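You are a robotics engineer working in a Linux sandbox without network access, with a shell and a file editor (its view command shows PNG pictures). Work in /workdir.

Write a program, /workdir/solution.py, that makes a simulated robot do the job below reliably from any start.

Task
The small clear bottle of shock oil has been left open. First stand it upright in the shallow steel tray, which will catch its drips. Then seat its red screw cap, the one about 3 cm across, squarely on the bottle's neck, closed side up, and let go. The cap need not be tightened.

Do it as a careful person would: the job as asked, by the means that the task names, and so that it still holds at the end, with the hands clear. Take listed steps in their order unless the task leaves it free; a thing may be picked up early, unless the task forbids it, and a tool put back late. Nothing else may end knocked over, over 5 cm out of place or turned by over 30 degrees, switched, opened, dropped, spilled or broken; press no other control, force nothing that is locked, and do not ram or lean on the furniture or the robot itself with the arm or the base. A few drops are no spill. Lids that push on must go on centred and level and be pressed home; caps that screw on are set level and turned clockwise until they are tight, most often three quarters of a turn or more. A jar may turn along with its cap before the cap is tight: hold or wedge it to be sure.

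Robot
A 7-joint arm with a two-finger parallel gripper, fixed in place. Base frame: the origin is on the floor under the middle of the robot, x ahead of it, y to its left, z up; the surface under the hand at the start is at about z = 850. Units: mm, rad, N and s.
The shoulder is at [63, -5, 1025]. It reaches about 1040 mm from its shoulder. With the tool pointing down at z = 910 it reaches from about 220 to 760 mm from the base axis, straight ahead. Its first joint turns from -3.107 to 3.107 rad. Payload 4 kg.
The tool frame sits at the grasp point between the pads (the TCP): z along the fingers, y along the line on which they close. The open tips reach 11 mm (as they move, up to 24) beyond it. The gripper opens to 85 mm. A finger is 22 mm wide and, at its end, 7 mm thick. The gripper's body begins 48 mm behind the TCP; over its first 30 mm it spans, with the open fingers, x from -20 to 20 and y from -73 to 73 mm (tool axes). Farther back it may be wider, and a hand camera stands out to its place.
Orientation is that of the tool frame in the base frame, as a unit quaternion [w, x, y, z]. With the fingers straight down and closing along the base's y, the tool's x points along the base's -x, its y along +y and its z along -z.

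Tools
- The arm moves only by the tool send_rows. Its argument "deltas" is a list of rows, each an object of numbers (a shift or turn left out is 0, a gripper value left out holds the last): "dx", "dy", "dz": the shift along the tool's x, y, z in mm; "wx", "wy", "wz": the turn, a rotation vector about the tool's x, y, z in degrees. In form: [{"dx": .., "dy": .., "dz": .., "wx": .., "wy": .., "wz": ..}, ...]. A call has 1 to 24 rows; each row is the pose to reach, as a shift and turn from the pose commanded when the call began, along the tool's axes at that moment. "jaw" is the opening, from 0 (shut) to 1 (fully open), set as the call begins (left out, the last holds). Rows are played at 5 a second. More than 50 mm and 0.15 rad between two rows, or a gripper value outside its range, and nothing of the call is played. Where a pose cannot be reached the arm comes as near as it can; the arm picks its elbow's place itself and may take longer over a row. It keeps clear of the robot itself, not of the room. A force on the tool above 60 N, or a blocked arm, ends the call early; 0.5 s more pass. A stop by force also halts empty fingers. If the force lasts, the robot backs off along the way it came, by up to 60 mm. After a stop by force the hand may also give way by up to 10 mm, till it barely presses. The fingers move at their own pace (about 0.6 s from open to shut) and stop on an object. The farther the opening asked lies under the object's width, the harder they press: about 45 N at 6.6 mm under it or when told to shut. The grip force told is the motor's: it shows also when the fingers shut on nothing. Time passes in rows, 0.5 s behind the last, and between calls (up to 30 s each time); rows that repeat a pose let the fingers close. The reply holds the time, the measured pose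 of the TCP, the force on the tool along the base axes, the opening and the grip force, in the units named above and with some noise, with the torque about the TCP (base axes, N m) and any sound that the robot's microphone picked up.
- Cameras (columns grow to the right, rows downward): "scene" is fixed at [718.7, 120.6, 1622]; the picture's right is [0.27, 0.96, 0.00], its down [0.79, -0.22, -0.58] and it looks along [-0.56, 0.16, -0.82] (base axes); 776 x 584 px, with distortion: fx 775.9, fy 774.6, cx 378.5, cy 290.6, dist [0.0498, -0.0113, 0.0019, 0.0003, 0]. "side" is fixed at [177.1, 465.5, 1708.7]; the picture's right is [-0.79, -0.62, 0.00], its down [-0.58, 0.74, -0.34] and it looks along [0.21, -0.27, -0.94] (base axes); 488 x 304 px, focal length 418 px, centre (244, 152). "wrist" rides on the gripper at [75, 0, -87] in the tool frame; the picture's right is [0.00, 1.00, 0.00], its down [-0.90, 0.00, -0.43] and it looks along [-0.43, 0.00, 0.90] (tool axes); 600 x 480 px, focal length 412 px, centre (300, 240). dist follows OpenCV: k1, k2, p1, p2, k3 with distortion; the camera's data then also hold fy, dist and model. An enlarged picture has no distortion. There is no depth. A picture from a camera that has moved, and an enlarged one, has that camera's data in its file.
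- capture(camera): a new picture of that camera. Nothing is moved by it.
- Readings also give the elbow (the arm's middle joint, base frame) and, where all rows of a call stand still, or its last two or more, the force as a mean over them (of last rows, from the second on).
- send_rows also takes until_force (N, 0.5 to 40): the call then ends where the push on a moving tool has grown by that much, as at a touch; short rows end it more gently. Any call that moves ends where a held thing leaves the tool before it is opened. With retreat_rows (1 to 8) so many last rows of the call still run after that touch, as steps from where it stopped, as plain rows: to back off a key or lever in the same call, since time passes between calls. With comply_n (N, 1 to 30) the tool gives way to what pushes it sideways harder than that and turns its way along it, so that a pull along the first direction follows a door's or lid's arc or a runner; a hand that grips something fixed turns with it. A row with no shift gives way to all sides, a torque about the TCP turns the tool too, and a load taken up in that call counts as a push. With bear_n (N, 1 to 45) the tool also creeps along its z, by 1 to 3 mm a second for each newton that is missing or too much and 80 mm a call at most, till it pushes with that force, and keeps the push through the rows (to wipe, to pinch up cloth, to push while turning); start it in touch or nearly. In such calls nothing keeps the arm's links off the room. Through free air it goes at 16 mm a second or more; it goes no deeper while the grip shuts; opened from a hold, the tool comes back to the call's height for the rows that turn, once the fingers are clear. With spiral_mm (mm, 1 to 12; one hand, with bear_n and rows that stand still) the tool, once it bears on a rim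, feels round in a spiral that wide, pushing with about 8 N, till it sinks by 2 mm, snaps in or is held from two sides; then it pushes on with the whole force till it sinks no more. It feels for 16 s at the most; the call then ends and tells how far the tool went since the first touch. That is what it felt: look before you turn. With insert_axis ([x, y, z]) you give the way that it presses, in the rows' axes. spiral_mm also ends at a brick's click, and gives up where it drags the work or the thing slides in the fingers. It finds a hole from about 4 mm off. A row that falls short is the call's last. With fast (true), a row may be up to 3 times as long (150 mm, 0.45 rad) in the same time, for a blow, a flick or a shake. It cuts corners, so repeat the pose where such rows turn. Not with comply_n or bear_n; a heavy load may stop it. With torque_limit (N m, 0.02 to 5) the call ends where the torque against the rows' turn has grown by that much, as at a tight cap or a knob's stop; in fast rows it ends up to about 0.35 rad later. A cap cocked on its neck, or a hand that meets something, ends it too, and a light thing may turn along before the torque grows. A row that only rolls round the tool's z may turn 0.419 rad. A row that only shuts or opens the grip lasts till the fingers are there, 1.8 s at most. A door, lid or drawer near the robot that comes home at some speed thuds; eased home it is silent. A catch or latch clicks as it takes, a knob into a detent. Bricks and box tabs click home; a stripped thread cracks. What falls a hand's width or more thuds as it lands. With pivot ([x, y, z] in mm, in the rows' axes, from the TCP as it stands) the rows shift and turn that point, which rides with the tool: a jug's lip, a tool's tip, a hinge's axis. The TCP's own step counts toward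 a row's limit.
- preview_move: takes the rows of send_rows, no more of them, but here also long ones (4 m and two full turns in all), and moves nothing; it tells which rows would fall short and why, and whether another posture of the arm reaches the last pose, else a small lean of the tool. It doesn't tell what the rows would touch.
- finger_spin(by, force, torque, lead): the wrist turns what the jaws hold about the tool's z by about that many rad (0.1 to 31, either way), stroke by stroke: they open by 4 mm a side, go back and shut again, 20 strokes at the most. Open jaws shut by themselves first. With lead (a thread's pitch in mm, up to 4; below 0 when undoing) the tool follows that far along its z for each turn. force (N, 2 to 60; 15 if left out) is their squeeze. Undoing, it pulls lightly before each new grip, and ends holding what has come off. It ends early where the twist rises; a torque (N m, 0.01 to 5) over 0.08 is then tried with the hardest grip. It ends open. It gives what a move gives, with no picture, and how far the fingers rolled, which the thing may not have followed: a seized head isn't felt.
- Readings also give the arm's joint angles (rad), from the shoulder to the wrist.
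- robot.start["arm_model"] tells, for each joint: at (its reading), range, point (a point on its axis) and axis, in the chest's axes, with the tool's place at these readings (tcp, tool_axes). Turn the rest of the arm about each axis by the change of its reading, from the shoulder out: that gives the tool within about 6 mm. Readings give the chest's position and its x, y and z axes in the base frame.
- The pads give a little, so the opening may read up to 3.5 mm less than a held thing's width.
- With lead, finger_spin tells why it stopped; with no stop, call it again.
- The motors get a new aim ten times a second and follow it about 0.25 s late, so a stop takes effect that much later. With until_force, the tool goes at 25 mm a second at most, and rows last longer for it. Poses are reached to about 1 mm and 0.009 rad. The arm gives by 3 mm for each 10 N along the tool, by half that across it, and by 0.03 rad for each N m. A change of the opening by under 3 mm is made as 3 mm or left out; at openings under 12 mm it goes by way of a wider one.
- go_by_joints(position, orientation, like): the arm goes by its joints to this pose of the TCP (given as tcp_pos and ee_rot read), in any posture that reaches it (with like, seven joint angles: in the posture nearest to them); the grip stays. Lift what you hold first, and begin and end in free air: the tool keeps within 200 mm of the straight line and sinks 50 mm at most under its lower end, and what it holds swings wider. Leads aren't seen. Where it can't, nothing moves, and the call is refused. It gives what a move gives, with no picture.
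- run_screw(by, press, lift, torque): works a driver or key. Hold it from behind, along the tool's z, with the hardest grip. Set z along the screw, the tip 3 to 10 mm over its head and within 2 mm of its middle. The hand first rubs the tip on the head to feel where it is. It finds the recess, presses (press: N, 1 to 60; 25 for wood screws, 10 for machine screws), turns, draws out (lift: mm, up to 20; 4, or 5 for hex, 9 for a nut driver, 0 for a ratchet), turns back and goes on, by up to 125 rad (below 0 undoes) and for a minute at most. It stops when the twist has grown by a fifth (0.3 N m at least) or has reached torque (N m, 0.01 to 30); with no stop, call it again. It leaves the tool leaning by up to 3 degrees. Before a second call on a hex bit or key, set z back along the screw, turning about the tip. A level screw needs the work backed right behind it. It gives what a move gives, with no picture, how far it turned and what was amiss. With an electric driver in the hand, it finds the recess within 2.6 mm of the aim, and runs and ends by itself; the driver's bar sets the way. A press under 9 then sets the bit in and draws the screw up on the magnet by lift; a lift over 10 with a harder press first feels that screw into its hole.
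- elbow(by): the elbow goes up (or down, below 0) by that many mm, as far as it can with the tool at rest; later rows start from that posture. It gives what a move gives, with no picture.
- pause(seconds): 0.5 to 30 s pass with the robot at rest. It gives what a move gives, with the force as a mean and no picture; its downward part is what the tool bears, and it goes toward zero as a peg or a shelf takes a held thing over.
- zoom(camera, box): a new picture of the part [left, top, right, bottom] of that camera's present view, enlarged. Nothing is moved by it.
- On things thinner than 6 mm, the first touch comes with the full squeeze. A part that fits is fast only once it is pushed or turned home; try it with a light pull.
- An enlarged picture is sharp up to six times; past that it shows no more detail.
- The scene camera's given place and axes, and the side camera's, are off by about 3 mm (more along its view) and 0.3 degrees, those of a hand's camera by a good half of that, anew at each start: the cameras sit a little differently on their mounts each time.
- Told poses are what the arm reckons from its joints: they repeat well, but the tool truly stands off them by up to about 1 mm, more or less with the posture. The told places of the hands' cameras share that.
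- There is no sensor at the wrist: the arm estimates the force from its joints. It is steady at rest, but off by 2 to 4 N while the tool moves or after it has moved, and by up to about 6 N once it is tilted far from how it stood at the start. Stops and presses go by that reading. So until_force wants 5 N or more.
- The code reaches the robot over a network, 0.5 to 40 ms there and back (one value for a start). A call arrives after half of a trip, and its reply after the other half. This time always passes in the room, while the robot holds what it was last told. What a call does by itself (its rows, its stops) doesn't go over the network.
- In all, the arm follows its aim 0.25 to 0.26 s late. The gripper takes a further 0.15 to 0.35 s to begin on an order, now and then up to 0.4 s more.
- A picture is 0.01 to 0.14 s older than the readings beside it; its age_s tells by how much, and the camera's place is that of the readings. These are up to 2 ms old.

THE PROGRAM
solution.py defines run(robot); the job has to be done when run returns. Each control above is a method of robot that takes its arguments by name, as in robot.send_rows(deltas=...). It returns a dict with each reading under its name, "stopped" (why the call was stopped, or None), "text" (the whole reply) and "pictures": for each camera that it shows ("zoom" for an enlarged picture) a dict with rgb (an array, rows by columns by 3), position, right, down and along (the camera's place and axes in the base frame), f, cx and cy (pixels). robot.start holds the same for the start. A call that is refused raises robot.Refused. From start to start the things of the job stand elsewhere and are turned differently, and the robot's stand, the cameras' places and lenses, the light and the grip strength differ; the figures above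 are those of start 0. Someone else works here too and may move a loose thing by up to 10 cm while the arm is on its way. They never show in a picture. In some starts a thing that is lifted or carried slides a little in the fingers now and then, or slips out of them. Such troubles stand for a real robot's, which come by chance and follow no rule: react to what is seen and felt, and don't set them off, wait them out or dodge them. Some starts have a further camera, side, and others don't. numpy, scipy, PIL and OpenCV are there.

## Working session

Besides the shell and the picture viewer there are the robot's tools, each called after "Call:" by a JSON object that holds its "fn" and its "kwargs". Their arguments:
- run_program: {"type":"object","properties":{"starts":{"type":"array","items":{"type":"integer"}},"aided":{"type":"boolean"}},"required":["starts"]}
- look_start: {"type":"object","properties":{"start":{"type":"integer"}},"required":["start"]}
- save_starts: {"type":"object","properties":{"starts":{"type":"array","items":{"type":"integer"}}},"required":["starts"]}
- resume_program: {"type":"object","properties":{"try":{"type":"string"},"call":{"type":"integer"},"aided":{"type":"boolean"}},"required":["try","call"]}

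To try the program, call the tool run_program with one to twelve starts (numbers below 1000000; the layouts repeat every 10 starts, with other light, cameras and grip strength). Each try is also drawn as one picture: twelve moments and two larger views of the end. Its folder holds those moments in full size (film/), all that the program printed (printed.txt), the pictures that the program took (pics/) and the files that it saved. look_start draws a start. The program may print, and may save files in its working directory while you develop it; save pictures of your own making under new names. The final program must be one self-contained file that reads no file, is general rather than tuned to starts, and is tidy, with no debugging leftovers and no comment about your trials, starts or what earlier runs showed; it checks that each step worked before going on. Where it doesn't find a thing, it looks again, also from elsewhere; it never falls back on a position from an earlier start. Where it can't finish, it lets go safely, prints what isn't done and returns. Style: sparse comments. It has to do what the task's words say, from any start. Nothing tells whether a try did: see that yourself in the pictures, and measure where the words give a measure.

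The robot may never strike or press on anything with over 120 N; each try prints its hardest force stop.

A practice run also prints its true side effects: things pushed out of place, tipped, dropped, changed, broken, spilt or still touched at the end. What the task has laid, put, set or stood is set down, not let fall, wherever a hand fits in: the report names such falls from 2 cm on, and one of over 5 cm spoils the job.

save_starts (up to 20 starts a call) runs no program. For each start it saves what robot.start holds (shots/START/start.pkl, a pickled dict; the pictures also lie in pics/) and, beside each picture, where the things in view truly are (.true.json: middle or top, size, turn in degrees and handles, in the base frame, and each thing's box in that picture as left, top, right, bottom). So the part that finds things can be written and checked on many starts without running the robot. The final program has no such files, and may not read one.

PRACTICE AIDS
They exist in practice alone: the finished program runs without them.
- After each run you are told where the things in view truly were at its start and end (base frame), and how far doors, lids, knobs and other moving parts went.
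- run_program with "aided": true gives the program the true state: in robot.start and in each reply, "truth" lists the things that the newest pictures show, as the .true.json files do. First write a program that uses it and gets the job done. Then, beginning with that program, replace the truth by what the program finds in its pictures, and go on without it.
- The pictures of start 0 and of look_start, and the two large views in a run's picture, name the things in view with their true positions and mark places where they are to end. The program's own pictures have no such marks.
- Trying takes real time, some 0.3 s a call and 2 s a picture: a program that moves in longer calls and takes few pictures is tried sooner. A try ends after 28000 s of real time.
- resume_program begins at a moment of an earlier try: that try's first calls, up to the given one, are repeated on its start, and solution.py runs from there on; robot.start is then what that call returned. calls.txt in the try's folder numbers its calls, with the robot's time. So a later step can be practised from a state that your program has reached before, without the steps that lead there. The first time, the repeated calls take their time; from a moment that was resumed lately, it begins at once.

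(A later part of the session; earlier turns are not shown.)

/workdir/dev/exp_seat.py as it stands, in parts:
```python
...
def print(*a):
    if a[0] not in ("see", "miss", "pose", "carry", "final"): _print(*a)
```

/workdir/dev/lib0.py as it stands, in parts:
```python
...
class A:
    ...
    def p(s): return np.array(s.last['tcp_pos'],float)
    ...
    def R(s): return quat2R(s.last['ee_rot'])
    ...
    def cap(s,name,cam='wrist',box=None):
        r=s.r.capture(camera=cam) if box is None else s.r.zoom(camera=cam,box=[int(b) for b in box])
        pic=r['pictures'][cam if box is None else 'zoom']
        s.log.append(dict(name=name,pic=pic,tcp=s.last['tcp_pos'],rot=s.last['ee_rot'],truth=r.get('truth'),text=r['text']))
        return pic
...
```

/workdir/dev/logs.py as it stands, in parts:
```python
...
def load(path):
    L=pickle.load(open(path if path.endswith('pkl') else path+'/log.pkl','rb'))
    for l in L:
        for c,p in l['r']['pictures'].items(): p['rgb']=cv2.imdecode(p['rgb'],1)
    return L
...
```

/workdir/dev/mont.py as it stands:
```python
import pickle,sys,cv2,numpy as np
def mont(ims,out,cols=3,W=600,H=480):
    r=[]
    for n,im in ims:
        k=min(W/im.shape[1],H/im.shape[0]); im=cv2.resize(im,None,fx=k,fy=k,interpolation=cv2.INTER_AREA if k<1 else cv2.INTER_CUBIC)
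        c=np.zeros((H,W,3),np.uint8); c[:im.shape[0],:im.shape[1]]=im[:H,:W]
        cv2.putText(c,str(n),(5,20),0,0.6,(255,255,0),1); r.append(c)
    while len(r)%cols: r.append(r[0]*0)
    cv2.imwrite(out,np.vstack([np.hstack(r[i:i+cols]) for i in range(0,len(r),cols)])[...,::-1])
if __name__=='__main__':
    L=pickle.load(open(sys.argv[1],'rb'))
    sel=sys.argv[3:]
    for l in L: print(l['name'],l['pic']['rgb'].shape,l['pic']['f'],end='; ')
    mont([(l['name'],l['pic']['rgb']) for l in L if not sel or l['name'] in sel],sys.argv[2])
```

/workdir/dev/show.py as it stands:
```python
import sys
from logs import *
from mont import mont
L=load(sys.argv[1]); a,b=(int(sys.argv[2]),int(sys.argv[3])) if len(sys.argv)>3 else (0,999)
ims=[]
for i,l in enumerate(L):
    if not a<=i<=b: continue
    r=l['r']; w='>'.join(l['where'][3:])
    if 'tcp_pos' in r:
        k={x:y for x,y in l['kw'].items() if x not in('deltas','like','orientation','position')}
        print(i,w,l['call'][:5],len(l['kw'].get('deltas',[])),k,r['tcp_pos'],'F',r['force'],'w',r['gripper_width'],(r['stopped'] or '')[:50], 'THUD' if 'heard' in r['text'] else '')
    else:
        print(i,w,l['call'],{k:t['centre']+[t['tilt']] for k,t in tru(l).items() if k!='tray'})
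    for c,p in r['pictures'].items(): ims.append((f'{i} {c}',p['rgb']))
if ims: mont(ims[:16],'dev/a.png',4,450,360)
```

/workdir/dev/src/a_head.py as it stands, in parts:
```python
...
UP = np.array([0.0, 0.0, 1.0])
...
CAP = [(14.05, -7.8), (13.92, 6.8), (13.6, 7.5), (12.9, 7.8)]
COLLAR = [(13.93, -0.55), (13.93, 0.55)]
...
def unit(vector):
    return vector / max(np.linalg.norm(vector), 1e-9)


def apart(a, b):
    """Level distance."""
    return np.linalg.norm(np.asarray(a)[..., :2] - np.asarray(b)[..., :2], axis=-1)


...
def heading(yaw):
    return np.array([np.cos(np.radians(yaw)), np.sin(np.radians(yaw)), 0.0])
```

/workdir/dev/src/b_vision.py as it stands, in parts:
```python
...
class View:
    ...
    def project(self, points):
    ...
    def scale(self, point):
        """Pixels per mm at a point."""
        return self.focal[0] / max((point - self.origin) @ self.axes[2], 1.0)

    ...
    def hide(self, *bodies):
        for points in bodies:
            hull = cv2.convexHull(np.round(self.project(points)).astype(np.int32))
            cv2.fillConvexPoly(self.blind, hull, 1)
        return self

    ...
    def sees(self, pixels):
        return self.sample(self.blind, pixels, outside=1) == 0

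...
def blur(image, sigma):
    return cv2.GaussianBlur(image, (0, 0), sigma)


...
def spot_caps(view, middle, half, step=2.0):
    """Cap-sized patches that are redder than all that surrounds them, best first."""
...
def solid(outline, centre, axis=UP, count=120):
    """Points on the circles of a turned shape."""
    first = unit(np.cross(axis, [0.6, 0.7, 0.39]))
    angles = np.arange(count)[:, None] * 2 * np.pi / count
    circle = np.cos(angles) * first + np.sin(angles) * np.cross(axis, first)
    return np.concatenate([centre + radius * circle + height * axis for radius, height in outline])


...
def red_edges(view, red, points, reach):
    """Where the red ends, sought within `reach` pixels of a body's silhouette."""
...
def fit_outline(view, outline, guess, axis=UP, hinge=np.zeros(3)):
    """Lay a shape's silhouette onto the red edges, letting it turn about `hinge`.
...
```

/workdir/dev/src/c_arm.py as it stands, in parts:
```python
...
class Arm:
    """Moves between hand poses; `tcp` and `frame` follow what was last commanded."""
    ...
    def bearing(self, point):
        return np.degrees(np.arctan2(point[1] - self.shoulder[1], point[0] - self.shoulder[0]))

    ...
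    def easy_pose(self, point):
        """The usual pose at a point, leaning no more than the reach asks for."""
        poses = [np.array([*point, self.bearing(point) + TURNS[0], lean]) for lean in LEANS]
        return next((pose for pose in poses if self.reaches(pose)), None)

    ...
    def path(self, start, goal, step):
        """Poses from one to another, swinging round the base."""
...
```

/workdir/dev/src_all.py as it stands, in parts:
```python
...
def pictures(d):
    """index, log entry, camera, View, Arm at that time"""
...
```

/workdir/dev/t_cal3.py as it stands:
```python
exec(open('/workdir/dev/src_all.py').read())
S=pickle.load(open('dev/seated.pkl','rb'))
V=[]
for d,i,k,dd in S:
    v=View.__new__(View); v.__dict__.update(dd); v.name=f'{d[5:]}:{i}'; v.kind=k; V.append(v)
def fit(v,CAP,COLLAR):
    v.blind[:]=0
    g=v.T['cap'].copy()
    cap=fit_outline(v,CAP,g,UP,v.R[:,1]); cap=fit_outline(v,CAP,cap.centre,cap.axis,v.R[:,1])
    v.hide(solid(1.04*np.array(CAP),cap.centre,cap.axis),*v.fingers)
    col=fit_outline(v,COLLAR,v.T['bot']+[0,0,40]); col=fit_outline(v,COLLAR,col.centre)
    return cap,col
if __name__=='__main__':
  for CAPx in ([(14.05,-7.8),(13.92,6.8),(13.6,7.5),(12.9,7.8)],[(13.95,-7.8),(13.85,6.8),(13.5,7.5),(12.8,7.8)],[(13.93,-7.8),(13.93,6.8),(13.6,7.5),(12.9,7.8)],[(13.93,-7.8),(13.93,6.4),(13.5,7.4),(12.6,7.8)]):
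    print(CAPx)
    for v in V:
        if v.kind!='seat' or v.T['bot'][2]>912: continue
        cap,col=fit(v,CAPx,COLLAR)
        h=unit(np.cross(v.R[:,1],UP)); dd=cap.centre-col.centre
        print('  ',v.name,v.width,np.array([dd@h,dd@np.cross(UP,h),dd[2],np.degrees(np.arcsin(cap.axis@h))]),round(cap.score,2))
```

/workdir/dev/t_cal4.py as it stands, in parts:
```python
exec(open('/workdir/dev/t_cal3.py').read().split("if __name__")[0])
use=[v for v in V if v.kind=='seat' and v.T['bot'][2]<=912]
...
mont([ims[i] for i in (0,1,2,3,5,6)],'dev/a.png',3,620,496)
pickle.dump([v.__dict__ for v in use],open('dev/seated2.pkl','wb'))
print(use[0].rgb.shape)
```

View /workdir/dev/a.png

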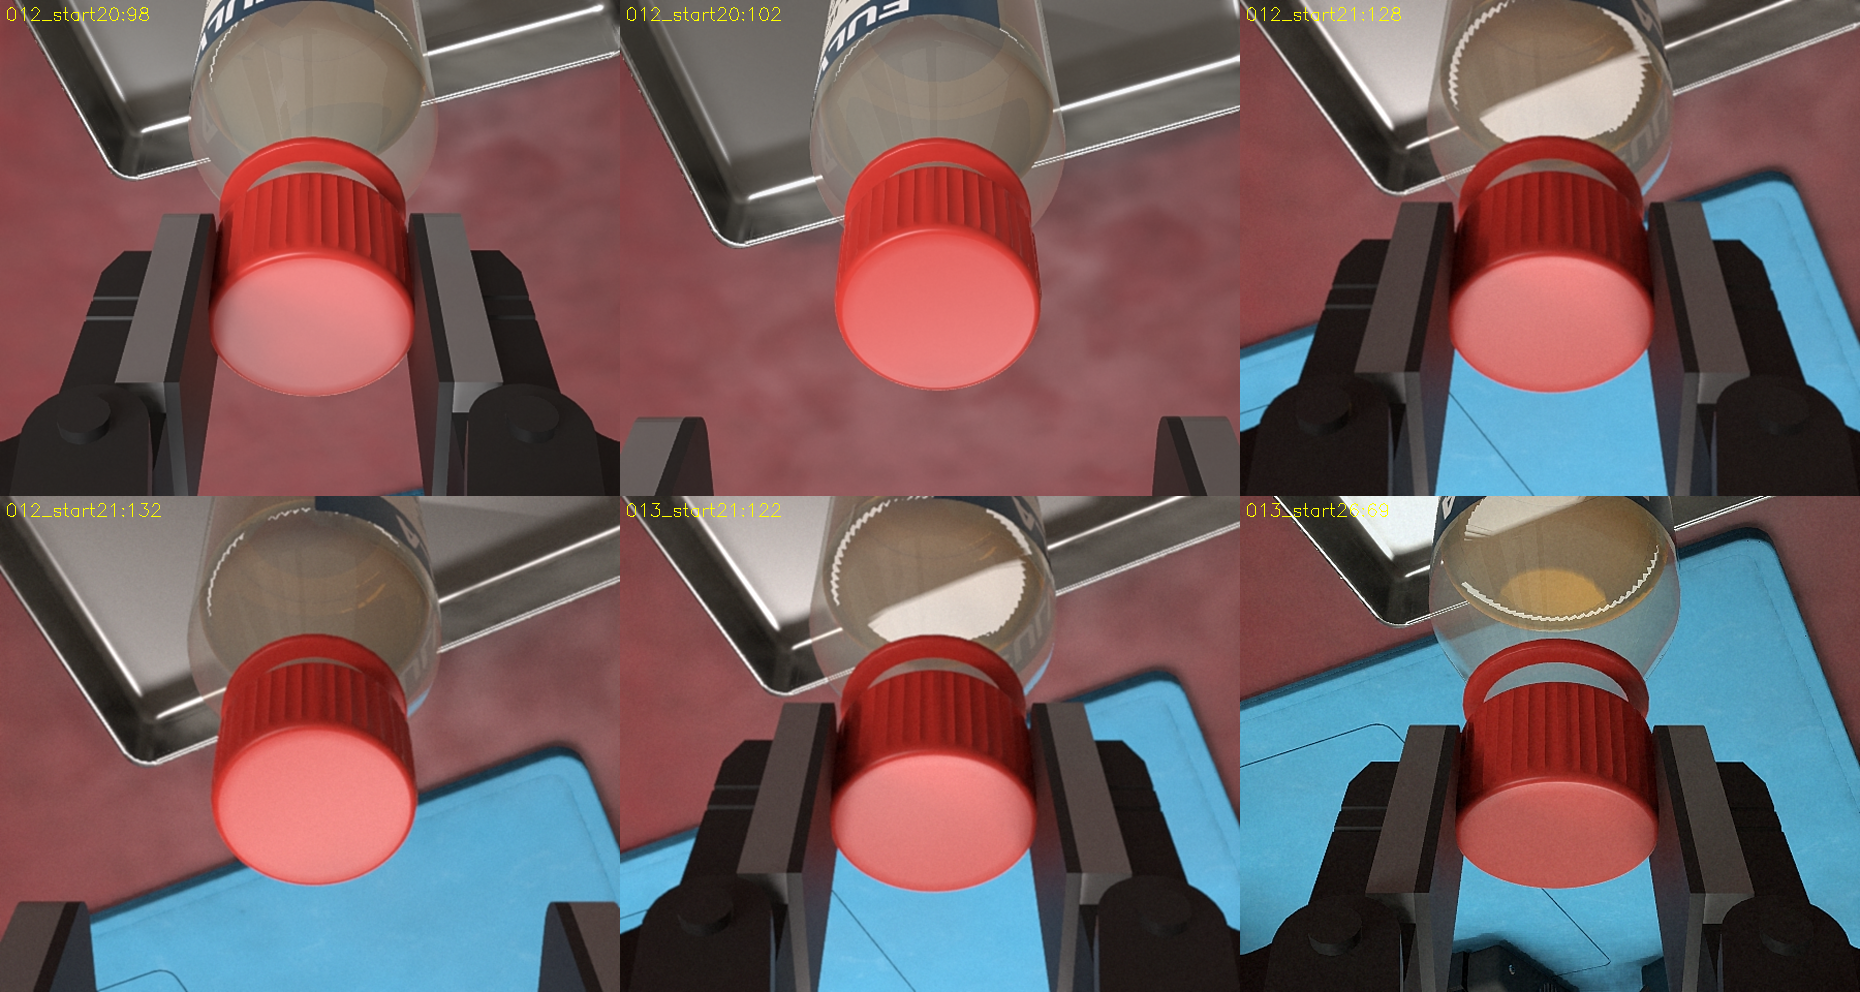

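```bash
cd /workdir; cat > dev/t_cal5.py <<'EOF'
exec(open('/workdir/dev/src_all.py').read())
V=[]
for dd in pickle.load(open('dev/seated2.pkl','rb')) if False else []: pass
exec(open('/workdir/dev/t_cal3.py').read().split("if __name__")[0])
use=[v for v in V if v.kind=='seat' and v.T['bot'][2]<=912]
def redim(v): return blur(16 * (np.sqrt(v.rgb[..., 0] + 4) - 1.14 * np.sqrt(v.rgb[..., 1] + 4)), 1.0)
for v in use:
    v.cap,v.col=fit(v,CAP,COLLAR); red=redim(v); s=v.scale(v.cap.centre)
    e,n,st=red_edges(v,red,solid(COLLAR,v.col.centre),0.5*s); v.ce=(e[st],n[st])
    v.blind[:]=0; v.hide(*v.fingers)
    e,n,st=red_edges(v,red,solid(CAP,v.cap.centre,v.cap.axis),0.5*s); v.pe=(e[st],n[st])
    v.blind[:]=0
    e,n,st=red_edges(v,red,solid(CAP,v.cap.centre,v.cap.axis),0.5*s); v.pa=(e[st],n[st])
def mis(v,out,c,ax,en):
    e,n=en; px=v.project(solid(out,c,ax)); return ((n@px.T).max(1)-(n*e).sum(1))/v.scale(c)
def model(p):
    rb,rt,h,ch=p[:4]
    return [(rb,-h),(rt,h-ch),(rt-0.3*ch,h-0.3*ch),(rt-ch,h)]
def res(x,detail=False):
    r=[]
    for k,v in enumerate(use):
        c=v.col.centre+x[6+4*k:9+4*k]; ax=Rotation.from_rotvec(v.R[:,1]*x[9+4*k],degrees=True).apply(UP)
        a=mis(v,model(x),c+ax*x[4],ax,v.pe); b=mis(v,[(x[5],-.55),(x[5],.55)],c,ax,v.ce)
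        r+=[a,b,[x[9+4*k]*(3 if v.width>40 else 0.5)]]
    r.append([(x[5]-13.93)*30])
    return r if detail else np.concatenate(r)
x0=np.r_[14,14,7.8,1.0,15,13.93,np.zeros(4*len(use))]
s=least_squares(res,x0,loss='cauchy',f_scale=0.08)
print(s.x[:6],s.x[9::4]); R=res(s.x,True); print([round(float(np.median(abs(a))),3) for a in R[0:-1:3]],[round(float(np.median(abs(a))),3) for a in R[1::3]])
import matplotlib; matplotlib.use('Agg'); import matplotlib.pyplot as plt
fig,axs=plt.subplots(2,1,figsize=(14,9))
for k,v in enumerate(use):
    x=s.x; c=v.col.centre+x[6+4*k:9+4*k]; ax=Rotation.from_rotvec(v.R[:,1]*x[9+4*k],degrees=True).apply(UP)
    ang=lambda n: np.degrees(np.arctan2(n[:,0],-n[:,1]))
    axs[0].plot(ang(v.pa[1]),mis(v,model(x),c+ax*x[4],ax,v.pa),'.',label=v.name); axs[1].plot(ang(v.ce[1]),R[3*k+1],'.')
axs[0].legend(); [a.set_ylim(-.5,.5) for a in axs]; [a.grid() for a in axs]; plt.savefig('dev/a.png')
EOF
python dev/t_cal5.py
```

```text
[ 13.81  13.86   7.85   1.12  15.38  13.93] [-0.11  0.   -0.35  0.   -0.09 -0.17 -0.35]
[0.028, 0.035, 0.015, 0.039, 0.024, 0.018, 0.019] [0.021, 0.017, 0.031, 0.025, 0.02, 0.028, 0.017]Traceback (most recent call last):
  File "/workdir/dev/t_cal5.py", line 30, in <module>
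    import matplotlib; matplotlib.use('Agg'); import matplotlib.pyplot as plt
    ^^^^^^^^^^^^^^^^^
ModuleNotFoundError: No module named 'matplotlib'
```

View /workdir/dev/a.png

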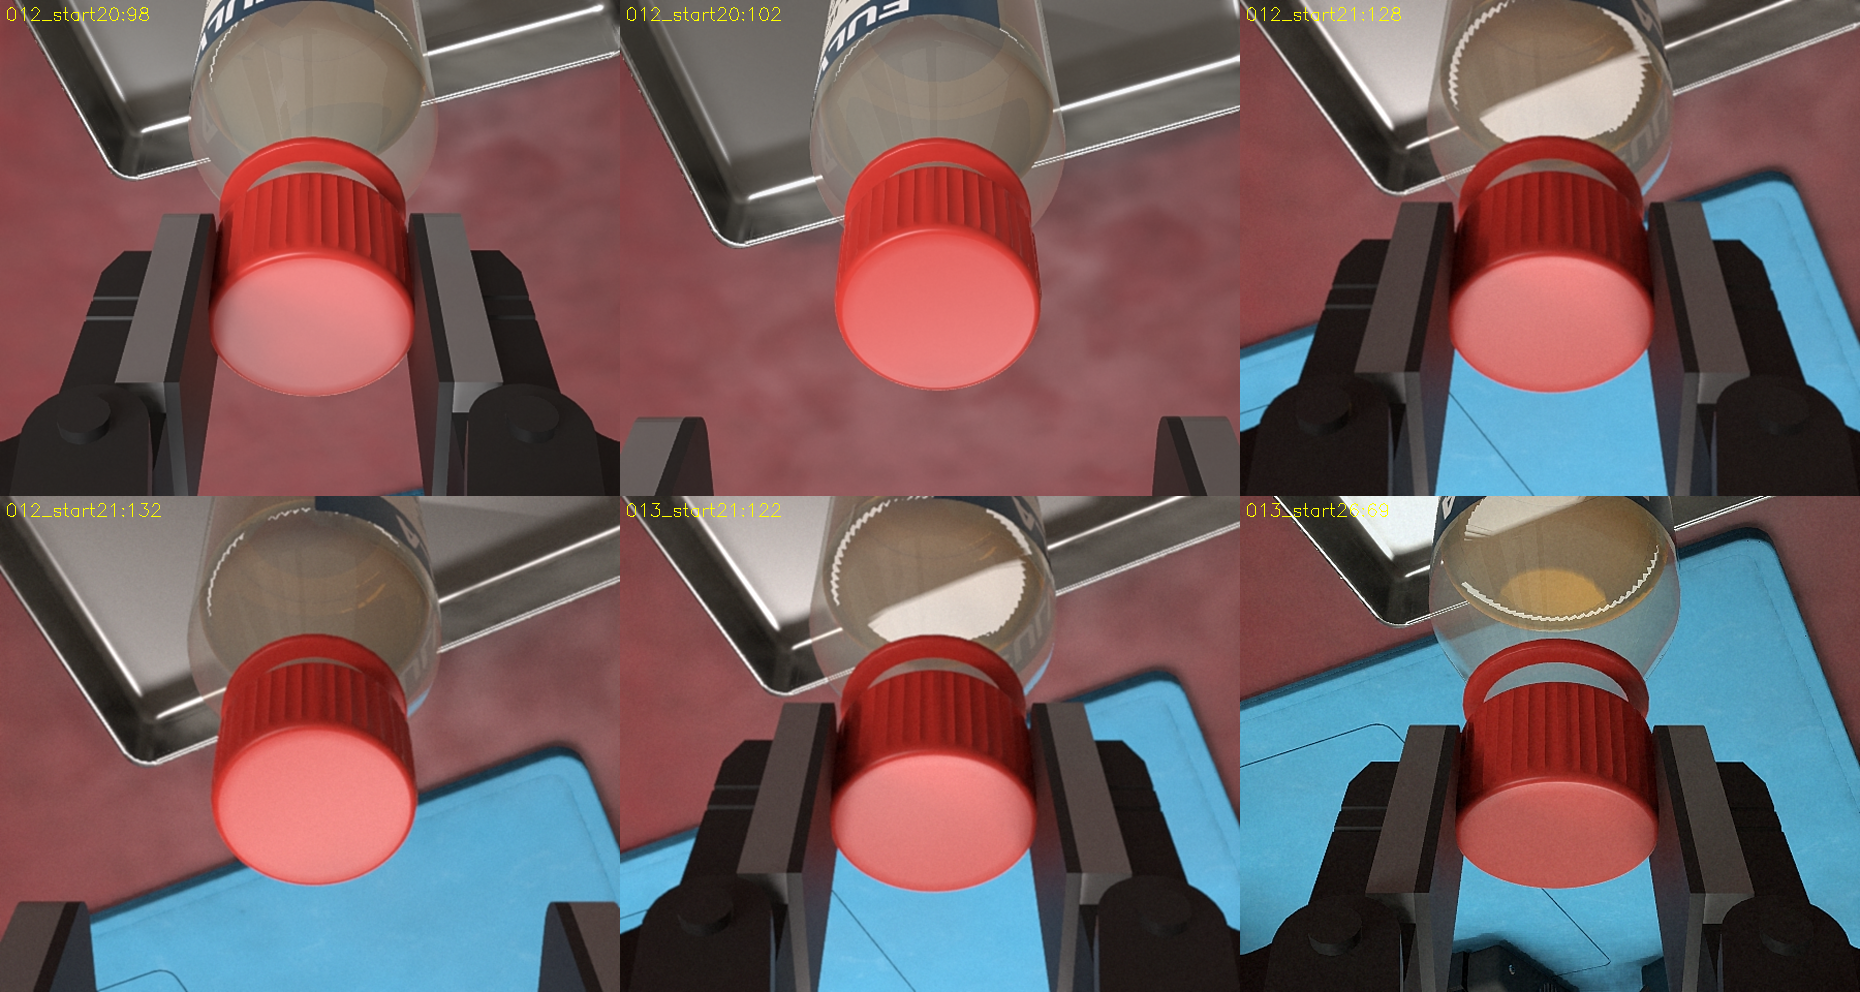

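```bash
cd /workdir; cat > dev/t_cal6.py <<'EOF'
exec(open('/workdir/dev/t_cal3.py').read().split("if __name__")[0])
NEW=[(13.84,-7.85),(13.84,6.7),(13.5,7.5),(12.7,7.85)]
for v in V:
    v.cap,v.col=fit(v,CAP,COLLAR)
for hide in (0,1):
  print('hide',hide)
  for v in V:
    if v.T['bot'][2]>912: continue
    v.blind[:]=0
    if hide: v.hide(*v.fingers)
    cap=fit_outline(v,NEW,v.cap.centre,v.cap.axis,v.R[:,1])
    h=unit(np.cross(v.R[:,1],UP)); dd=cap.centre-v.col.centre
    print('  ',v.name,v.kind,v.width,np.array([dd@h,dd@np.cross(UP,h),dd[2],np.degrees(np.arcsin(cap.axis@h))]),round(cap.score,2))
EOF
python dev/t_cal6.py
```

```text
hide 0
   012_start20:75 rim 27.7 [-1.08 -0.26 24.15 -1.41] 0.88
   012_start20:98 seat 27.7 [ 0.14 -0.04 15.35 -1.01] 0.9
   012_start20:102 seat 49.5 [-0.19 -0.   15.87  1.45] 0.82
   012_start21:81 rim 27.5 [-1.59 -0.02 24.3  -0.74] 0.93
   012_start21:104 rim 27.5 [-1.16 -0.07 24.09 -0.84] 0.94
   012_start21:128 seat 27.5 [-0.12 -0.   15.48 -0.23] 0.88
   012_start21:132 seat 49.5 [-0.18 -0.03 15.78  0.8 ] 0.84
   013_start20:70 rim 27.7 [-0.89 -0.1  24.44 -0.44] 0.89
   013_start20:81 seat 27.7 [-0.07 -0.04 15.53 -0.25] 0.85
   013_start21:66 rim 27.5 [-2.34 -0.83 24.28 -0.39] 0.94
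   013_start21:77 rim 27.5 [-0.7  -1.18 24.13 -0.74] 0.93
   013_start21:88 rim 27.5 [-1.7  -0.29 24.18 -0.6 ] 0.96
   013_start21:100 rim 27.5 [-3.06  0.39 24.19 -0.37] 0.93
   013_start21:111 rim 27.5 [-1.14 -0.96 24.29 -0.51] 0.94
   013_start21:122 seat 27.5 [-0.02  0.   15.38 -0.12] 0.88
   013_start26:69 seat 27.5 [ 0.29  0.03 15.19 -0.96] 0.93
hide 1
   012_start20:75 rim 27.7 [-1.27 -0.27 24.37 -0.89] 0.88
   012_start20:98 seat 27.7 [-0.24 -0.09 15.74 -0.07] 0.88
   012_start20:102 seat 49.5 [-0.19 -0.   15.87  1.45] 0.82
   012_start21:81 rim 27.5 [-1.57 -0.03 24.28 -0.83] 0.9
   012_start21:104 rim 27.5 [-1.15 -0.09 24.07 -0.93] 0.93
   012_start21:128 seat 27.5 [-0.1  -0.02 15.45 -0.31] 0.85
   012_start21:132 seat 49.5 [-0.18 -0.03 15.78  0.8 ] 0.84
   013_start20:70 rim 27.7 [-0.93 -0.1  24.48 -0.33] 0.9
   013_start20:81 seat 27.7 [-0.18 -0.06 15.65  0.06] 0.88
   013_start21:66 rim 27.5 [-2.31 -0.83 24.24 -0.52] 0.96
   013_start21:77 rim 27.5 [-0.71 -1.2  24.14 -0.71] 0.95
   013_start21:88 rim 27.5 [-1.69 -0.31 24.17 -0.6 ] 0.92
   013_start21:100 rim 27.5 [-3.03  0.39 24.16 -0.46] 0.91
   013_start21:111 rim 27.5 [-1.1  -0.98 24.24 -0.7 ] 0.96
   013_start21:122 seat 27.5 [ 0.01 -0.   15.35 -0.22] 0.85
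   013_start26:69 seat 27.5 [ 0.18 -0.02 15.28 -0.79] 0.93
```

```bash
cd /workdir; python - <<'EOF'
import pickle,glob,numpy as np
np.set_printoptions(precision=2,suppress=True,linewidth=200,sign=' ')
for s in range(20):
    r=pickle.load(open(f'shots/{s}/start.pkl','rb')); print(s,np.array(r['tcp_pos']).round(),np.array(r['ee_rot']),np.array(r['joint angles']),list(r['pictures']))
for d in ('012_start20','012_start21','012_start22','012_start23','013_start24','013_start26'):
    L=pickle.load(open(f'runs/{d}/log.pkl','rb'))
    for l in L[:5]:
        r=l['r']
        if 'tcp_pos' in r: print(d,l['call'],np.array(r['tcp_pos']).round(),np.array(r['ee_rot']),np.array(r['joint angles']), np.round(l['kw'].get('like',[]),2))
print(r0:=L[0]['r']['arm_model']['range'])
EOF
```

```text
0 [  386.   249.  1137.] [ 0. -0.  1.  0.] [ 0.54  0.24 -0.14  1.3   0.03  1.61  2.46] ['scene', 'wrist', 'side']
1 [   63.   371.  1119.] [ 0. -0.  1.  0.] [ 1.56  0.13 -0.    1.48  0.    1.53  1.58] ['scene', 'wrist', 'side']
2 [  358.   115.  1158.] [ 0.  0.  1.  0.] [ 0.14  0.02 -0.23  1.48  0.01  1.64  2.77] ['scene', 'wrist', 'side']
3 [ 353. -130. 1178.] [ 0.  0.  1.  0.] [-0.27  0.02  0.16  1.42 -0.    1.71 -2.72] ['scene', 'wrist', 'side']
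4 [  289.   318.  1131.] [ 0.  0.  1.  0.] [ 0.95  0.18  0.01  1.38 -0.    1.58  2.2 ] ['scene', 'wrist', 'side']
5 [  217.   308.  1165.] [ 0.  0.  1.  0.] [ 1.12  0.07  0.03  1.4  -0.    1.67  2.05] ['scene', 'wrist', 'side']
6 [  463.   236.  1135.] [ 0.  0.  1.  0.] [ 0.33  0.4  -0.34  1.1   0.13  1.67  2.51] ['scene', 'wrist', 'side']
7 [  471.   235.  1120.] [ 0.  0.  1.  0.] [ 0.3   0.41 -0.36  1.12  0.14  1.63  2.51] ['scene', 'wrist', 'side']
8 [   92.   410.  1116.] [ 0.  0.  1.  0.] [ 1.6   0.23  0.14  1.37 -0.04  1.54  1.69] ['scene', 'wrist', 'side']
9 [  343.   248.  1082.] [ 0.  0.  1.  0.] [ 0.56  0.17 -0.19  1.56  0.03  1.42  2.39] ['scene', 'wrist', 'side']
10 [  373.    51.  1191.] [ 0.  0.  1.  0.] [ 2.06 -0.46  1.23  1.41  0.45  1.87  2.41] ['scene', 'wrist', 'side']
11 [  294.   234.  1184.] [ 0. -0.  1.  0.] [ 0.79  0.05  0.01  1.37  0.    1.72  2.36] ['scene', 'wrist', 'side']
12 [ 376.   -7. 1138.] [ 0.  0.  1.  0.] [ 1.91 -0.57  1.17  1.58  0.53  1.77  2.45] ['scene', 'wrist', 'side']
13 [  212.   311.  1159.] [ 0.  0.  1.  0.] [ 1.09  0.08 -0.02  1.42  0.    1.65  2.03] ['scene', 'wrist', 'side']
14 [  381.   258.  1130.] [ 0.  0.  1.  0.] [ 0.63  0.23 -0.05  1.32  0.01  1.58  2.46] ['scene', 'wrist', 'side']
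15 [  376.     7.  1184.] [ 0. -0.  1.  0.] [ 1.89 -0.43  1.24  1.44  0.42  1.83  2.59] ['scene', 'wrist', 'side']
16 [  376.     1.  1207.] [ 0.  0.  1.  0.] [ 1.85 -0.37  1.3   1.35  0.37  1.88  2.68] ['scene', 'wrist', 'side']
17 [  382.   256.  1134.] [ 0.  0.  1.  0.] [ 0.63  0.23 -0.05  1.31  0.01  1.6   2.46] ['scene', 'wrist', 'side']
18 [  145.   347.  1147.] [ 0.  0.  1.  0.] [ 1.33  0.1   0.    1.43  0.    1.61  1.81] ['scene', 'wrist', 'side']
19 [  396.   234.  1176.] [ 0.  0.  1.  0.] [ 0.47  0.25 -0.19  1.16  0.04  1.74  2.49] ['scene', 'wrist', 'side']
012_start20 start [  286.   243.  1210.] [-0.  0.  1. -0.] [ 0.82  0.07  0.01  1.26 -0.    1.81  2.32] []
012_start20 send_rows [  286.   243.  1210.] [-0.  0.  1. -0.] [ 0.82  0.07  0.01  1.26 -0.    1.81  2.32] []
012_start20 go_by_joints [  329.   292.  1210.] [ 0.09 -0.15  0.98  0.01] [ 0.86  0.11 -0.05  1.23  0.11  1.66  2.55] [ 0.82  0.3   0.    1.2   0.    1.6   2.62]
012_start20 pause [  329.   292.  1210.] [ 0.09 -0.15  0.98  0.01] [ 0.86  0.11 -0.05  1.23  0.11  1.65  2.55] []
012_start21 start [  459.    29.  1082.] [ 0.  0.  1.  0.] [-0.76  0.5  -1.33  1.47  0.48  1.54  2.59] []
012_start21 send_rows [  459.    29.  1159.] [ 0.  0.  1.  0.] [-0.7   0.46 -1.33  1.24  0.46  1.77  2.64] []
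012_start21 go_by_joints [  456.    31.  1159.] [ 0.08  0.22  0.97 -0.02] [ 0.12  0.09 -0.03  1.41  0.1   1.5   2.54] [ 0.07  0.3   0.    1.2   0.    1.6   2.62]
012_start21 pause [  456.    31.  1158.] [ 0.08  0.22  0.97 -0.02] [ 0.12  0.1  -0.03  1.41  0.1   1.5   2.54] []
012_start22 start [  114.   358.  1123.] [ 0. -0.  1.  0.] [ 1.41  0.12 -0.01  1.49  0.    1.54  1.72] []
012_start22 send_rows [  114.   358.  1159.] [ 0. -0.  1.  0.] [ 1.4   0.12 -0.02  1.37  0.    1.65  1.72] []
012_start22 send_rows [  114.   358.  1158.] [ 0. -0.  1.  0.] [ 1.4   0.12 -0.02  1.37  0.    1.65  1.72] []
012_start23 start [  370.    69.  1201.] [ 0.  0.  1.  0.] [ 1.93 -0.21  1.41  1.37  0.22  1.8   2.68] []
012_start23 send_rows [  370.    69.  1201.] [ 0.  0.  1.  0.] [ 1.93 -0.21  1.41  1.37  0.22  1.8   2.68] []
012_start23 go_by_joints [  448.    88.  1201.] [ 0.09  0.15  0.98 -0.01] [ 0.28  0.11 -0.02  1.26  0.1   1.63  2.55] [ 0.22  0.3   0.    1.2   0.    1.6   2.62]
012_start23 pause [  448.    88.  1201.] [ 0.09  0.15  0.98 -0.01] [ 0.28  0.11 -0.02  1.26  0.1   1.63  2.55] []
013_start24 start [  167.   337.  1170.] [ 0.  0.  1.  0.] [ 1.26  0.1   0.01  1.36  0.    1.68  1.88] []
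013_start24 send_rows [  167.   337.  1170.] [ 0.  0.  1.  0.] [ 1.26  0.1   0.01  1.36  0.    1.68  1.88] []
013_start24 send_rows [  167.   337.  1170.] [ 0.  0.  1.  0.] [ 1.26  0.1   0.01  1.36  0.    1.68  1.88] []
013_start26 start [  151.   345.  1126.] [ 0.  0.  1.  0.] [ 1.28  0.1  -0.03  1.5   0.    1.54  1.83] []
013_start26 send_rows [  151.   344.  1159.] [ 0.  0.  1.  0.] [ 1.28  0.1  -0.04  1.39  0.    1.65  1.83] []
013_start26 go_by_joints [  160.   385.  1159.] [ 0.08 -0.38  0.92  0.03] [ 1.26  0.1  -0.14  1.41  0.11  1.49  2.52] [ 1.31  0.3   0.    1.2   0.    1.6   2.62]
013_start26 pause [  159.   385.  1159.] [ 0.08 -0.38  0.92  0.03] [ 1.26  0.1  -0.14  1.41  0.11  1.49  2.52] []
[[-3.05433, 3.05433], [-2.19911, 2.19911], [-3.05433, 3.05433], [0.03491, 2.53073], [-3.05433, 3.05433], [-2.04204, 2.04204], [-3.05433, 3.05433]]
```

```bash
cd /workdir; python dev/show.py runs/012_start23 52 90 | cut -c1-200; cat runs/012_start23/printed.txt | tail -12
```

```text
52 cap_bottle>take>jaw send_ 2 {'jaw': 0.2858823529411765} [648.0, 233.1, 878.4] F [0.0, 1.4, 0.1] w 27.6  
53 cap_bottle>shift>move>play send_ 3 {} [647.9, 232.8, 894.7] F [0.3, 1.5, 0.0] w 27.6  
54 cap_bottle>carry>move>play send_ 7 {} [647.1, 232.7, 1008.1] F [-1.2, 0.8, 0.1] w 27.6  
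55 cap_bottle>carry>move>play send_ 9 {} [622.6, 289.0, 1008.1] F [-0.9, 0.7, 0.0] w 23.9 stopped in row 4: the held thing left the tool; th THUD
56 cap_bottle>carry>move>play>settle pause 0 {'seconds': 0.5} [622.2, 289.4, 1007.6] F [-1.2, 1.1, -0.4] w 23.9  
57 let_go>release>jaw send_ 2 {'jaw': 0.5882352941176471} [622.2, 289.4, 1007.6] F [-1.2, 1.0, -0.3] w 49.9  
58 let_go>release>shift>move>play send_ 6 {} [622.3, 288.8, 1050.3] F [-0.3, 0.8, 0.1] w 49.9  
59 let_go>move>play send_ 3 {} [621.8, 289.9, 1108.0] F [-0.3, 0.7, 1.6] w 49.9  
60 stand_bottle>find>go_over>move>play send_ 2 {} [622.3, 288.7, 1107.9] F [-0.2, 1.0, 1.6] w 49.9  
61 stand_bottle>find>go_over>move>play send_ 8 {} [470.7, 456.1, 1107.3] F [-0.7, 0.4, 0.2] w 49.9  
62 stand_bottle>find>see>look capture {'bot': [528.0, 471.0, 908.0, 0], 'cap': [808.0, 265.0, 858.0, 180]}
63 stand_bottle>find>go_over>move>play send_ 2 {} [470.9, 456.0, 1107.2] F [-0.8, 0.4, 0.0] w 49.9  
64 stand_bottle>find>go_over>move>play send_ 2 {} [472.7, 457.2, 1107.4] F [-1.1, 0.1, 0.0] w 49.9  
65 stand_bottle>find>see>look capture {'bot': [528.0, 471.0, 908.0, 0], 'cap': [808.0, 265.0, 858.0, 180]}
66 stand_bottle>find>see>measure>magnify zoom {'bot': [528.0, 471.0, 908.0, 0], 'cap': [808.0, 265.0, 858.0, 180]}
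67 cap_bottle>find>go_over>move>play send_ 2 {} [472.6, 457.1, 1107.5] F [-1.0, 0.0, 0.0] w 49.9  
68 cap_bottle>find>go_over>move>play send_ 9 {} [601.2, 239.5, 1109.4] F [-0.7, 1.1, 0.2] w 49.9  
69 cap_bottle>find>see>look capture {'bot': [528.0, 471.0, 908.0, 0], 'cap': [808.0, 265.0, 858.0, 180]}
70 cap_bottle>find>leads>look capture {'bot': [528.0, 471.0, 908.0, 0], 'cap': [808.0, 265.0, 858.0, 180]}
71 cap_bottle>find>leads>look capture {'bot': [528.0, 471.0, 908.0, 0], 'cap': [808.0, 265.0, 858.0, 180]}
72 cap_bottle>find>go_over>move>play send_ 2 {} [601.1, 239.6, 1109.4] F [-0.8, 1.1, 0.1] w 49.9  
73 cap_bottle>find>go_over>move>play send_ 9 {} [456.4, 460.7, 1107.4] F [0.0, 1.5, 0.9] w 49.9  
74 cap_bottle>find>see>look capture {'bot': [528.0, 471.0, 908.0, 0], 'cap': [808.0, 265.0, 858.0, 180]}
75 cap_bottle>find>leads>go_over>move>play send_ 2 {} [456.9, 460.4, 1107.5] F [0.1, 1.4, 0.6] w 49.9  
76 cap_bottle>find>leads>go_over>move>play send_ 10 {} [446.3, 199.3, 1209.0] F [-1.5, 1.0, -0.5] w 49.9  
77 cap_bottle>find>leads>look capture {'bot': [528.0, 471.0, 908.0, 0], 'cap': [808.0, 265.0, 858.0, 180]}
78 cap_bottle>find>leads>go_over>move>play send_ 2 {} [446.4, 199.7, 1208.8] F [-1.1, 0.9, -0.5] w 49.9  
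79 cap_bottle>find>leads>go_over>move>play send_ 9 {} [489.9, -59.2, 1210.3] F [-0.2, 1.2, 0.8] w 49.9  
80 cap_bottle>find>leads>go_over>move>play>settle pause 0 {'seconds': 0.5} [490.0, -58.7, 1210.1] F [-0.2, 1.1, 0.6] w 49.9  
81 cap_bottle>find>leads>go_over>move>play send_ 2 {} [491.1, -58.3, 1208.9] F [-0.6, 1.4, 0.3] w 49.9  
82 cap_bottle>find>leads>look capture {'bot': [528.0, 471.0, 908.0, 0], 'cap': [808.0, 265.0, 858.0, 180]}
83 cap_bottle>find>leads>look capture {'bot': [528.0, 471.0, 908.0, 0], 'cap': [808.0, 265.0, 858.0, 180]}
84 cap_bottle>find>leads>look capture {'bot': [528.0, 471.0, 908.0, 0], 'cap': [808.0, 265.0, 858.0, 180]}
85 cap_bottle>find>go_over>move>play send_ 2 {} [491.1, -59.2, 1209.0] F [-1.0, 1.1, 0.6] w 49.9  
86 cap_bottle>find>go_over>move>play send_ 17 {} [231.0, 310.7, 1108.7] F [-0.2, 0.8, 0.0] w 49.9  
87 cap_bottle>find>go_over>move>play>settle pause 0 {'seconds': 0.5} [231.3, 310.7, 1108.8] F [-0.3, 0.8, 0.1] w 49.9  
88 cap_bottle>find>see>look capture {'bot': [528.0, 471.0, 908.0, 0], 'cap': [808.0, 265.0, 858.0, 180]}
89 cap_bottle>find>leads>go_over>move>play send_ 2 {} [231.1, 311.7, 1108.9] F [-0.2, 0.9, 0.1] w 49.9  
90 cap_bottle>find>leads>go_over>move>play send_ 5 {} [263.0, 384.7, 1208.9] F [-1.4, 0.8, 0.8] w 49.9  
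see bottle [526.9 472.2 948.6] 1.0
see tray [524.7 471.3 870. ] 0.86
see cap [654.2 231.7 856.7] 0.99
pose [654. 232. 857.  -9.  20.] -30 0 0
see cap [654.2 231.7 858.2] 1.0
pose [527. 472. 988.  15.  20.] -30 0 0
carry 32 32 28 14
Looking again: stopped in row 4: the held thing left the tool; the commanded pose is now the measured one
see tray [524.7 473.8 870. ] 0.96
see bottle [526.7 472.6 948.5] 0.99
see cap [565.9 481.2 857.8] 0.0
Not done: the cap is not on the bottle (the cap is not to be found).
```

View /workdir/dev/a.png

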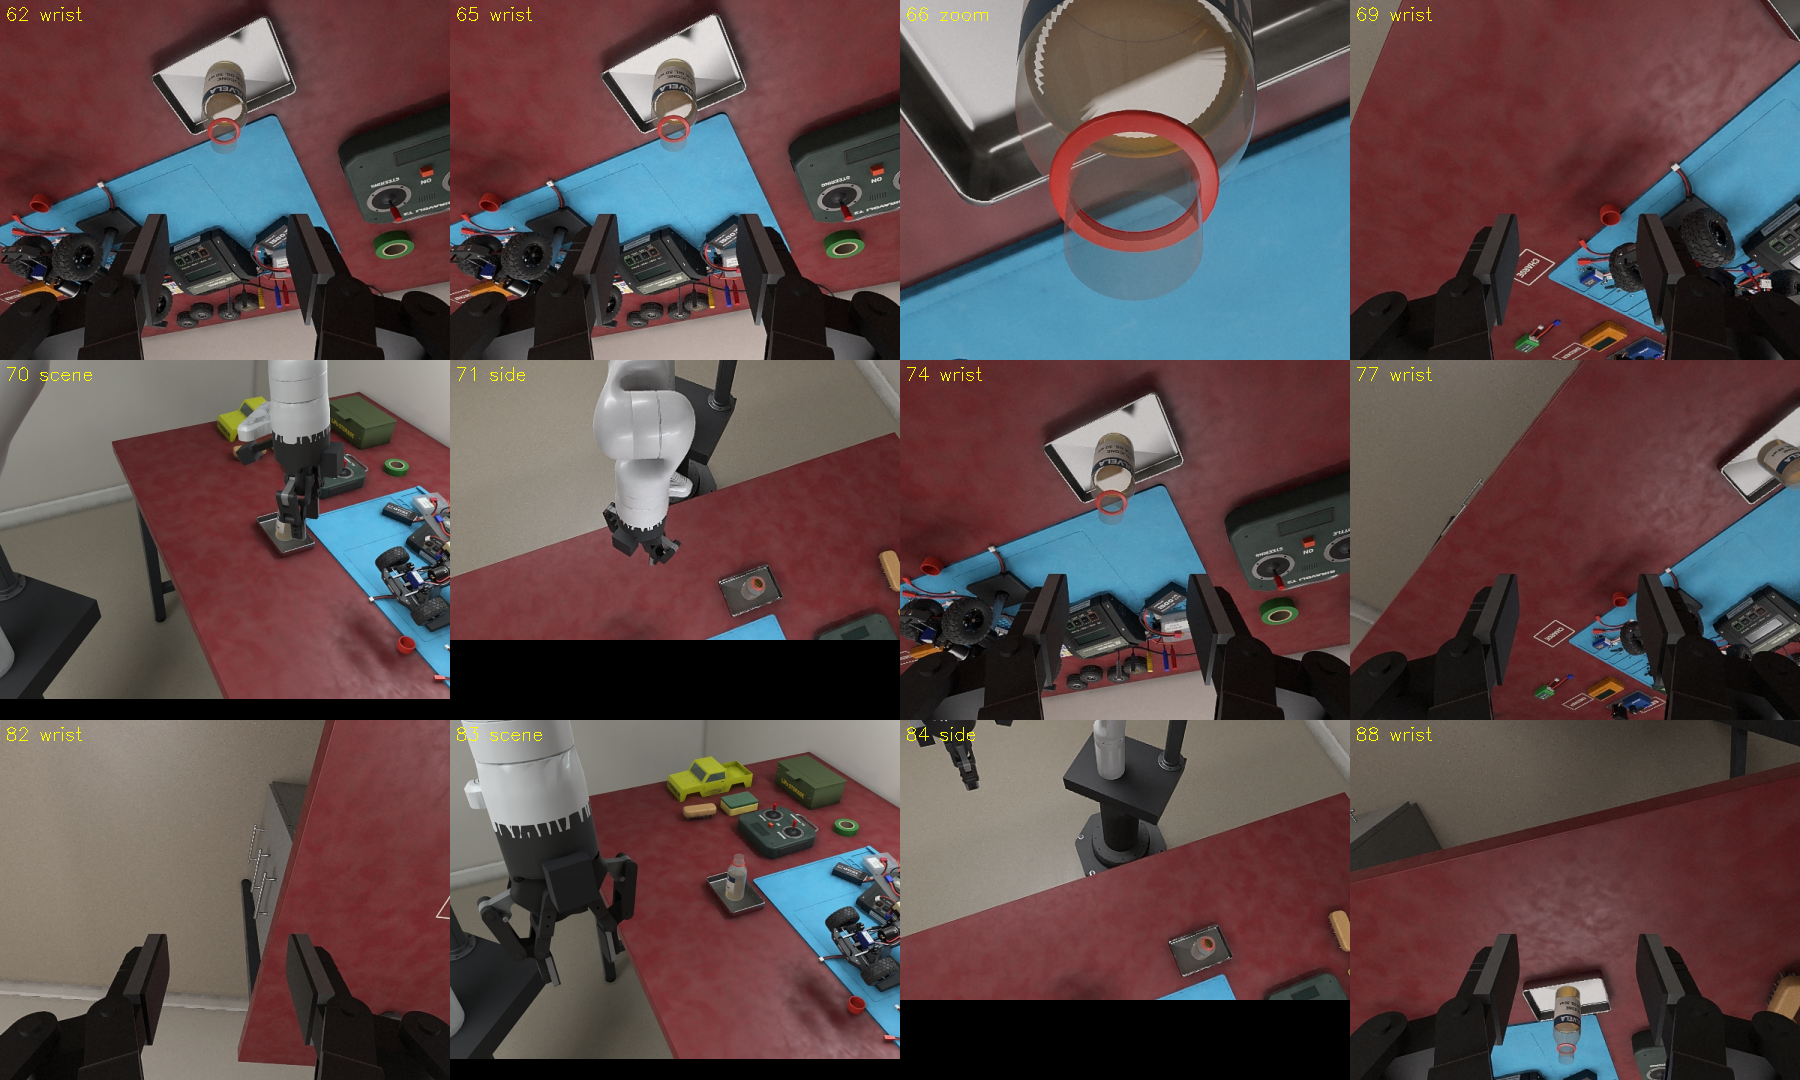

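```bash
cd /workdir; cat > dev/t_inv.py <<'EOF'
exec(open('/workdir/dev/src_all.py').read())
ims=[]
for i,l,c,v in pictures('runs/012_start23'):
    if i<57 or c=='zoom' or 'cap' not in v.T: continue
    T=v.T['cap']; px=v.project(T)
    if not v.sees(px[None,None])[0,0]: continue
    s=spot_caps(v,np.array([650,250,857.8]),300)
    print(i,c,[(int(apart(x.centre,T)),round(x.score,2)) for x in s])
    x,y=px.astype(int); ims.append((f'{i} {c}',cv2.resize(np.pad(v.rgb.astype(np.uint8),((40,40),(40,40),(0,0)))[y:y+80,x:x+80],(300,300),interpolation=cv2.INTER_CUBIC)))
mont(ims[:10],'dev/a.png',5,300,300)
arm=Arm(type('R',(),{'start':load('runs/012_start23')[0]['r']}))
for z in (240,200,160,120):
  p=np.array([808,265,850.+z]); print(z,arm.easy_pose(p-50*heading(arm.bearing(p)-30)))
print(arm.easy_pose(np.array([808,265,858.])),arm.easy_pose(np.array([808,265,898.])))
EOF
python dev/t_inv.py
```

```text
62 wrist [(103, 0.52), (5, 0.19), (67, 0.14)]
65 wrist [(103, 0.49), (5, 0.2), (70, 0.14)]
69 wrist [(1, 0.28), (105, 0.27)]
70 scene [(4, 0.46), (200, 0.12)]
74 wrist [(103, 0.48), (71, 0.27), (5, 0.17)]
77 wrist [(4, 0.31), (104, 0.29)]
83 scene [(4, 0.46), (200, 0.12)]
92 scene [(4, 0.46), (200, 0.12)]
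96 wrist [(105, 0.2), (5, 0.19), (323, 0.16)]
240 None
200 None
160 [ 758.84  274.11 1010.     -8.59   30.  ]
120 [758.84 274.11 970.    -8.59  30.  ]
[808.  265.  858.  -10.5  30. ] [808.  265.  898.  -10.5  30. ]
```

View /workdir/dev/a.png

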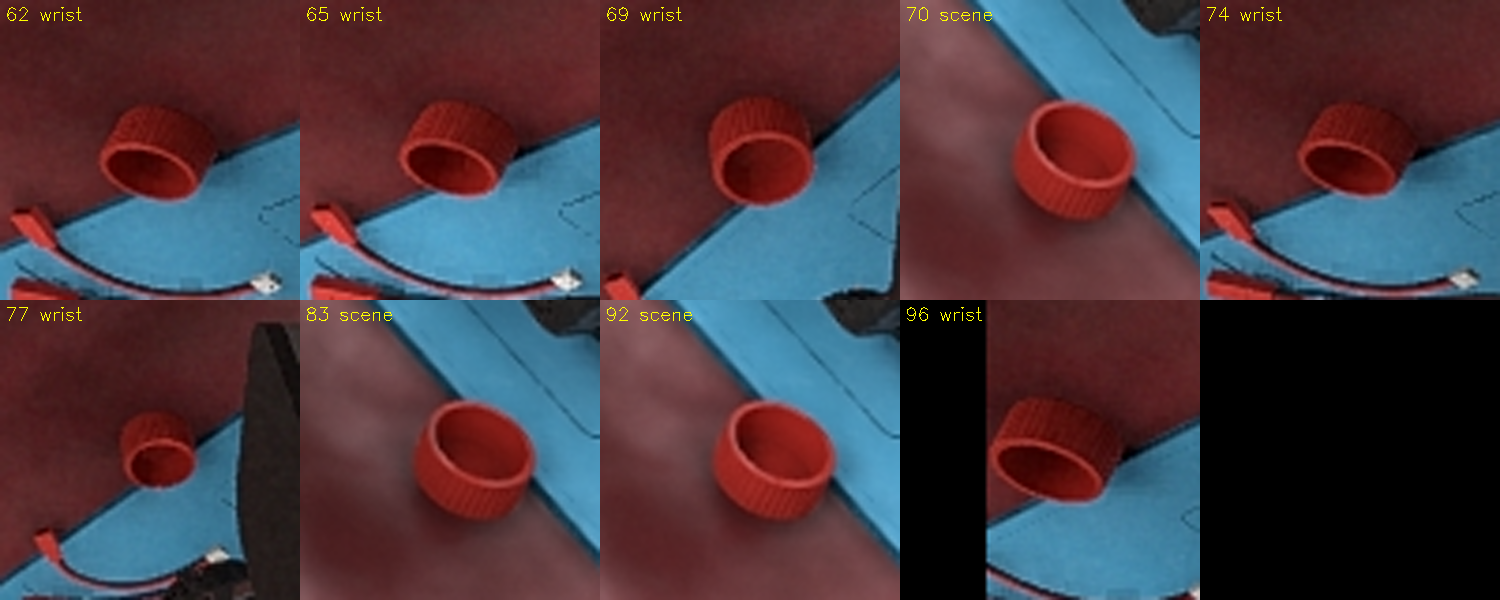

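```bash
cd /workdir; cat > dev/t_z2.py <<'EOF'
exec(open('/workdir/dev/src_all.py').read())
import os
NEW=np.array([(13.84,-7.85),(13.84,6.7),(13.5,7.5),(12.7,7.85)])
for d in sorted(glob.glob('runs/01[1-3]_*')):
    if not os.path.exists(d+'/log.pkl'): continue
    rows=[]
    for i,l,c,v in pictures(d):
        if c!='zoom' or 'measure' not in l['where']: continue
        mid=v.size/2
        for k,key in (('cap','cap'),('col','bot')):
            if key not in v.T: continue
            T=v.T[key].astype(float).copy()
            if k=='cap':
                if T[2]>859: continue
                T[2]=857.85
            else:
                if T[2]>909: continue
                T[2]=(850 if T[2]<907 else 852)+96.5
            if np.abs(v.project(T)-mid).max()>120 or v.width<40: continue
            v.hide(*v.fingers)
            fs=[fit_outline(v,o,T) for o in ((CAP,NEW) if k=='cap' else (COLLAR,))]
            if fs[0].score<0.7: continue
            dist=np.linalg.norm(T-v.origin)
            rows.append(f"{k}@{dist:.0f}:"+'/'.join(f"{f.centre[2]-T[2]:.1f}" for f in fs))
    print(d[5:],' '.join(rows[:9]))
EOF
python dev/t_z2.py
```

```text
011_start20 col@275:-6.2 col@161:-5.7 col@271:-6.0 col@161:-5.6 col@272:-6.1 col@160:-5.8 col@261:-5.8 col@150:-3.9 col@272:-5.9
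011_start21 
012_start20 col@275:-6.1 col@168:-5.7 col@169:-5.5 cap@353:-6.7/-3.7 cap@161:-6.1/-5.0
012_start21 col@277:-1.7 col@168:-1.5 col@168:-1.6 cap@352:-2.0/0.8 cap@162:-1.4/-0.3
012_start22 
012_start23 col@273:-0.3 col@162:0.0 col@168:-0.2 cap@354:-1.5/1.5 cap@156:0.1/0.8 col@267:-0.3 col@231:0.8
013_start20 col@275:-6.0 col@168:-5.7 col@275:-6.3 cap@354:-6.7/-3.7 cap@161:-6.0/-4.9
013_start21 col@277:-1.6 col@167:-1.7 col@169:-1.9 cap@352:-2.4/0.5 cap@161:-1.6/-0.5
013_start24 
013_start26 col@270:-1.2 col@162:-1.2 col@164:-1.4 cap@354:-2.7/0.2 cap@155:-1.2/-0.4
```

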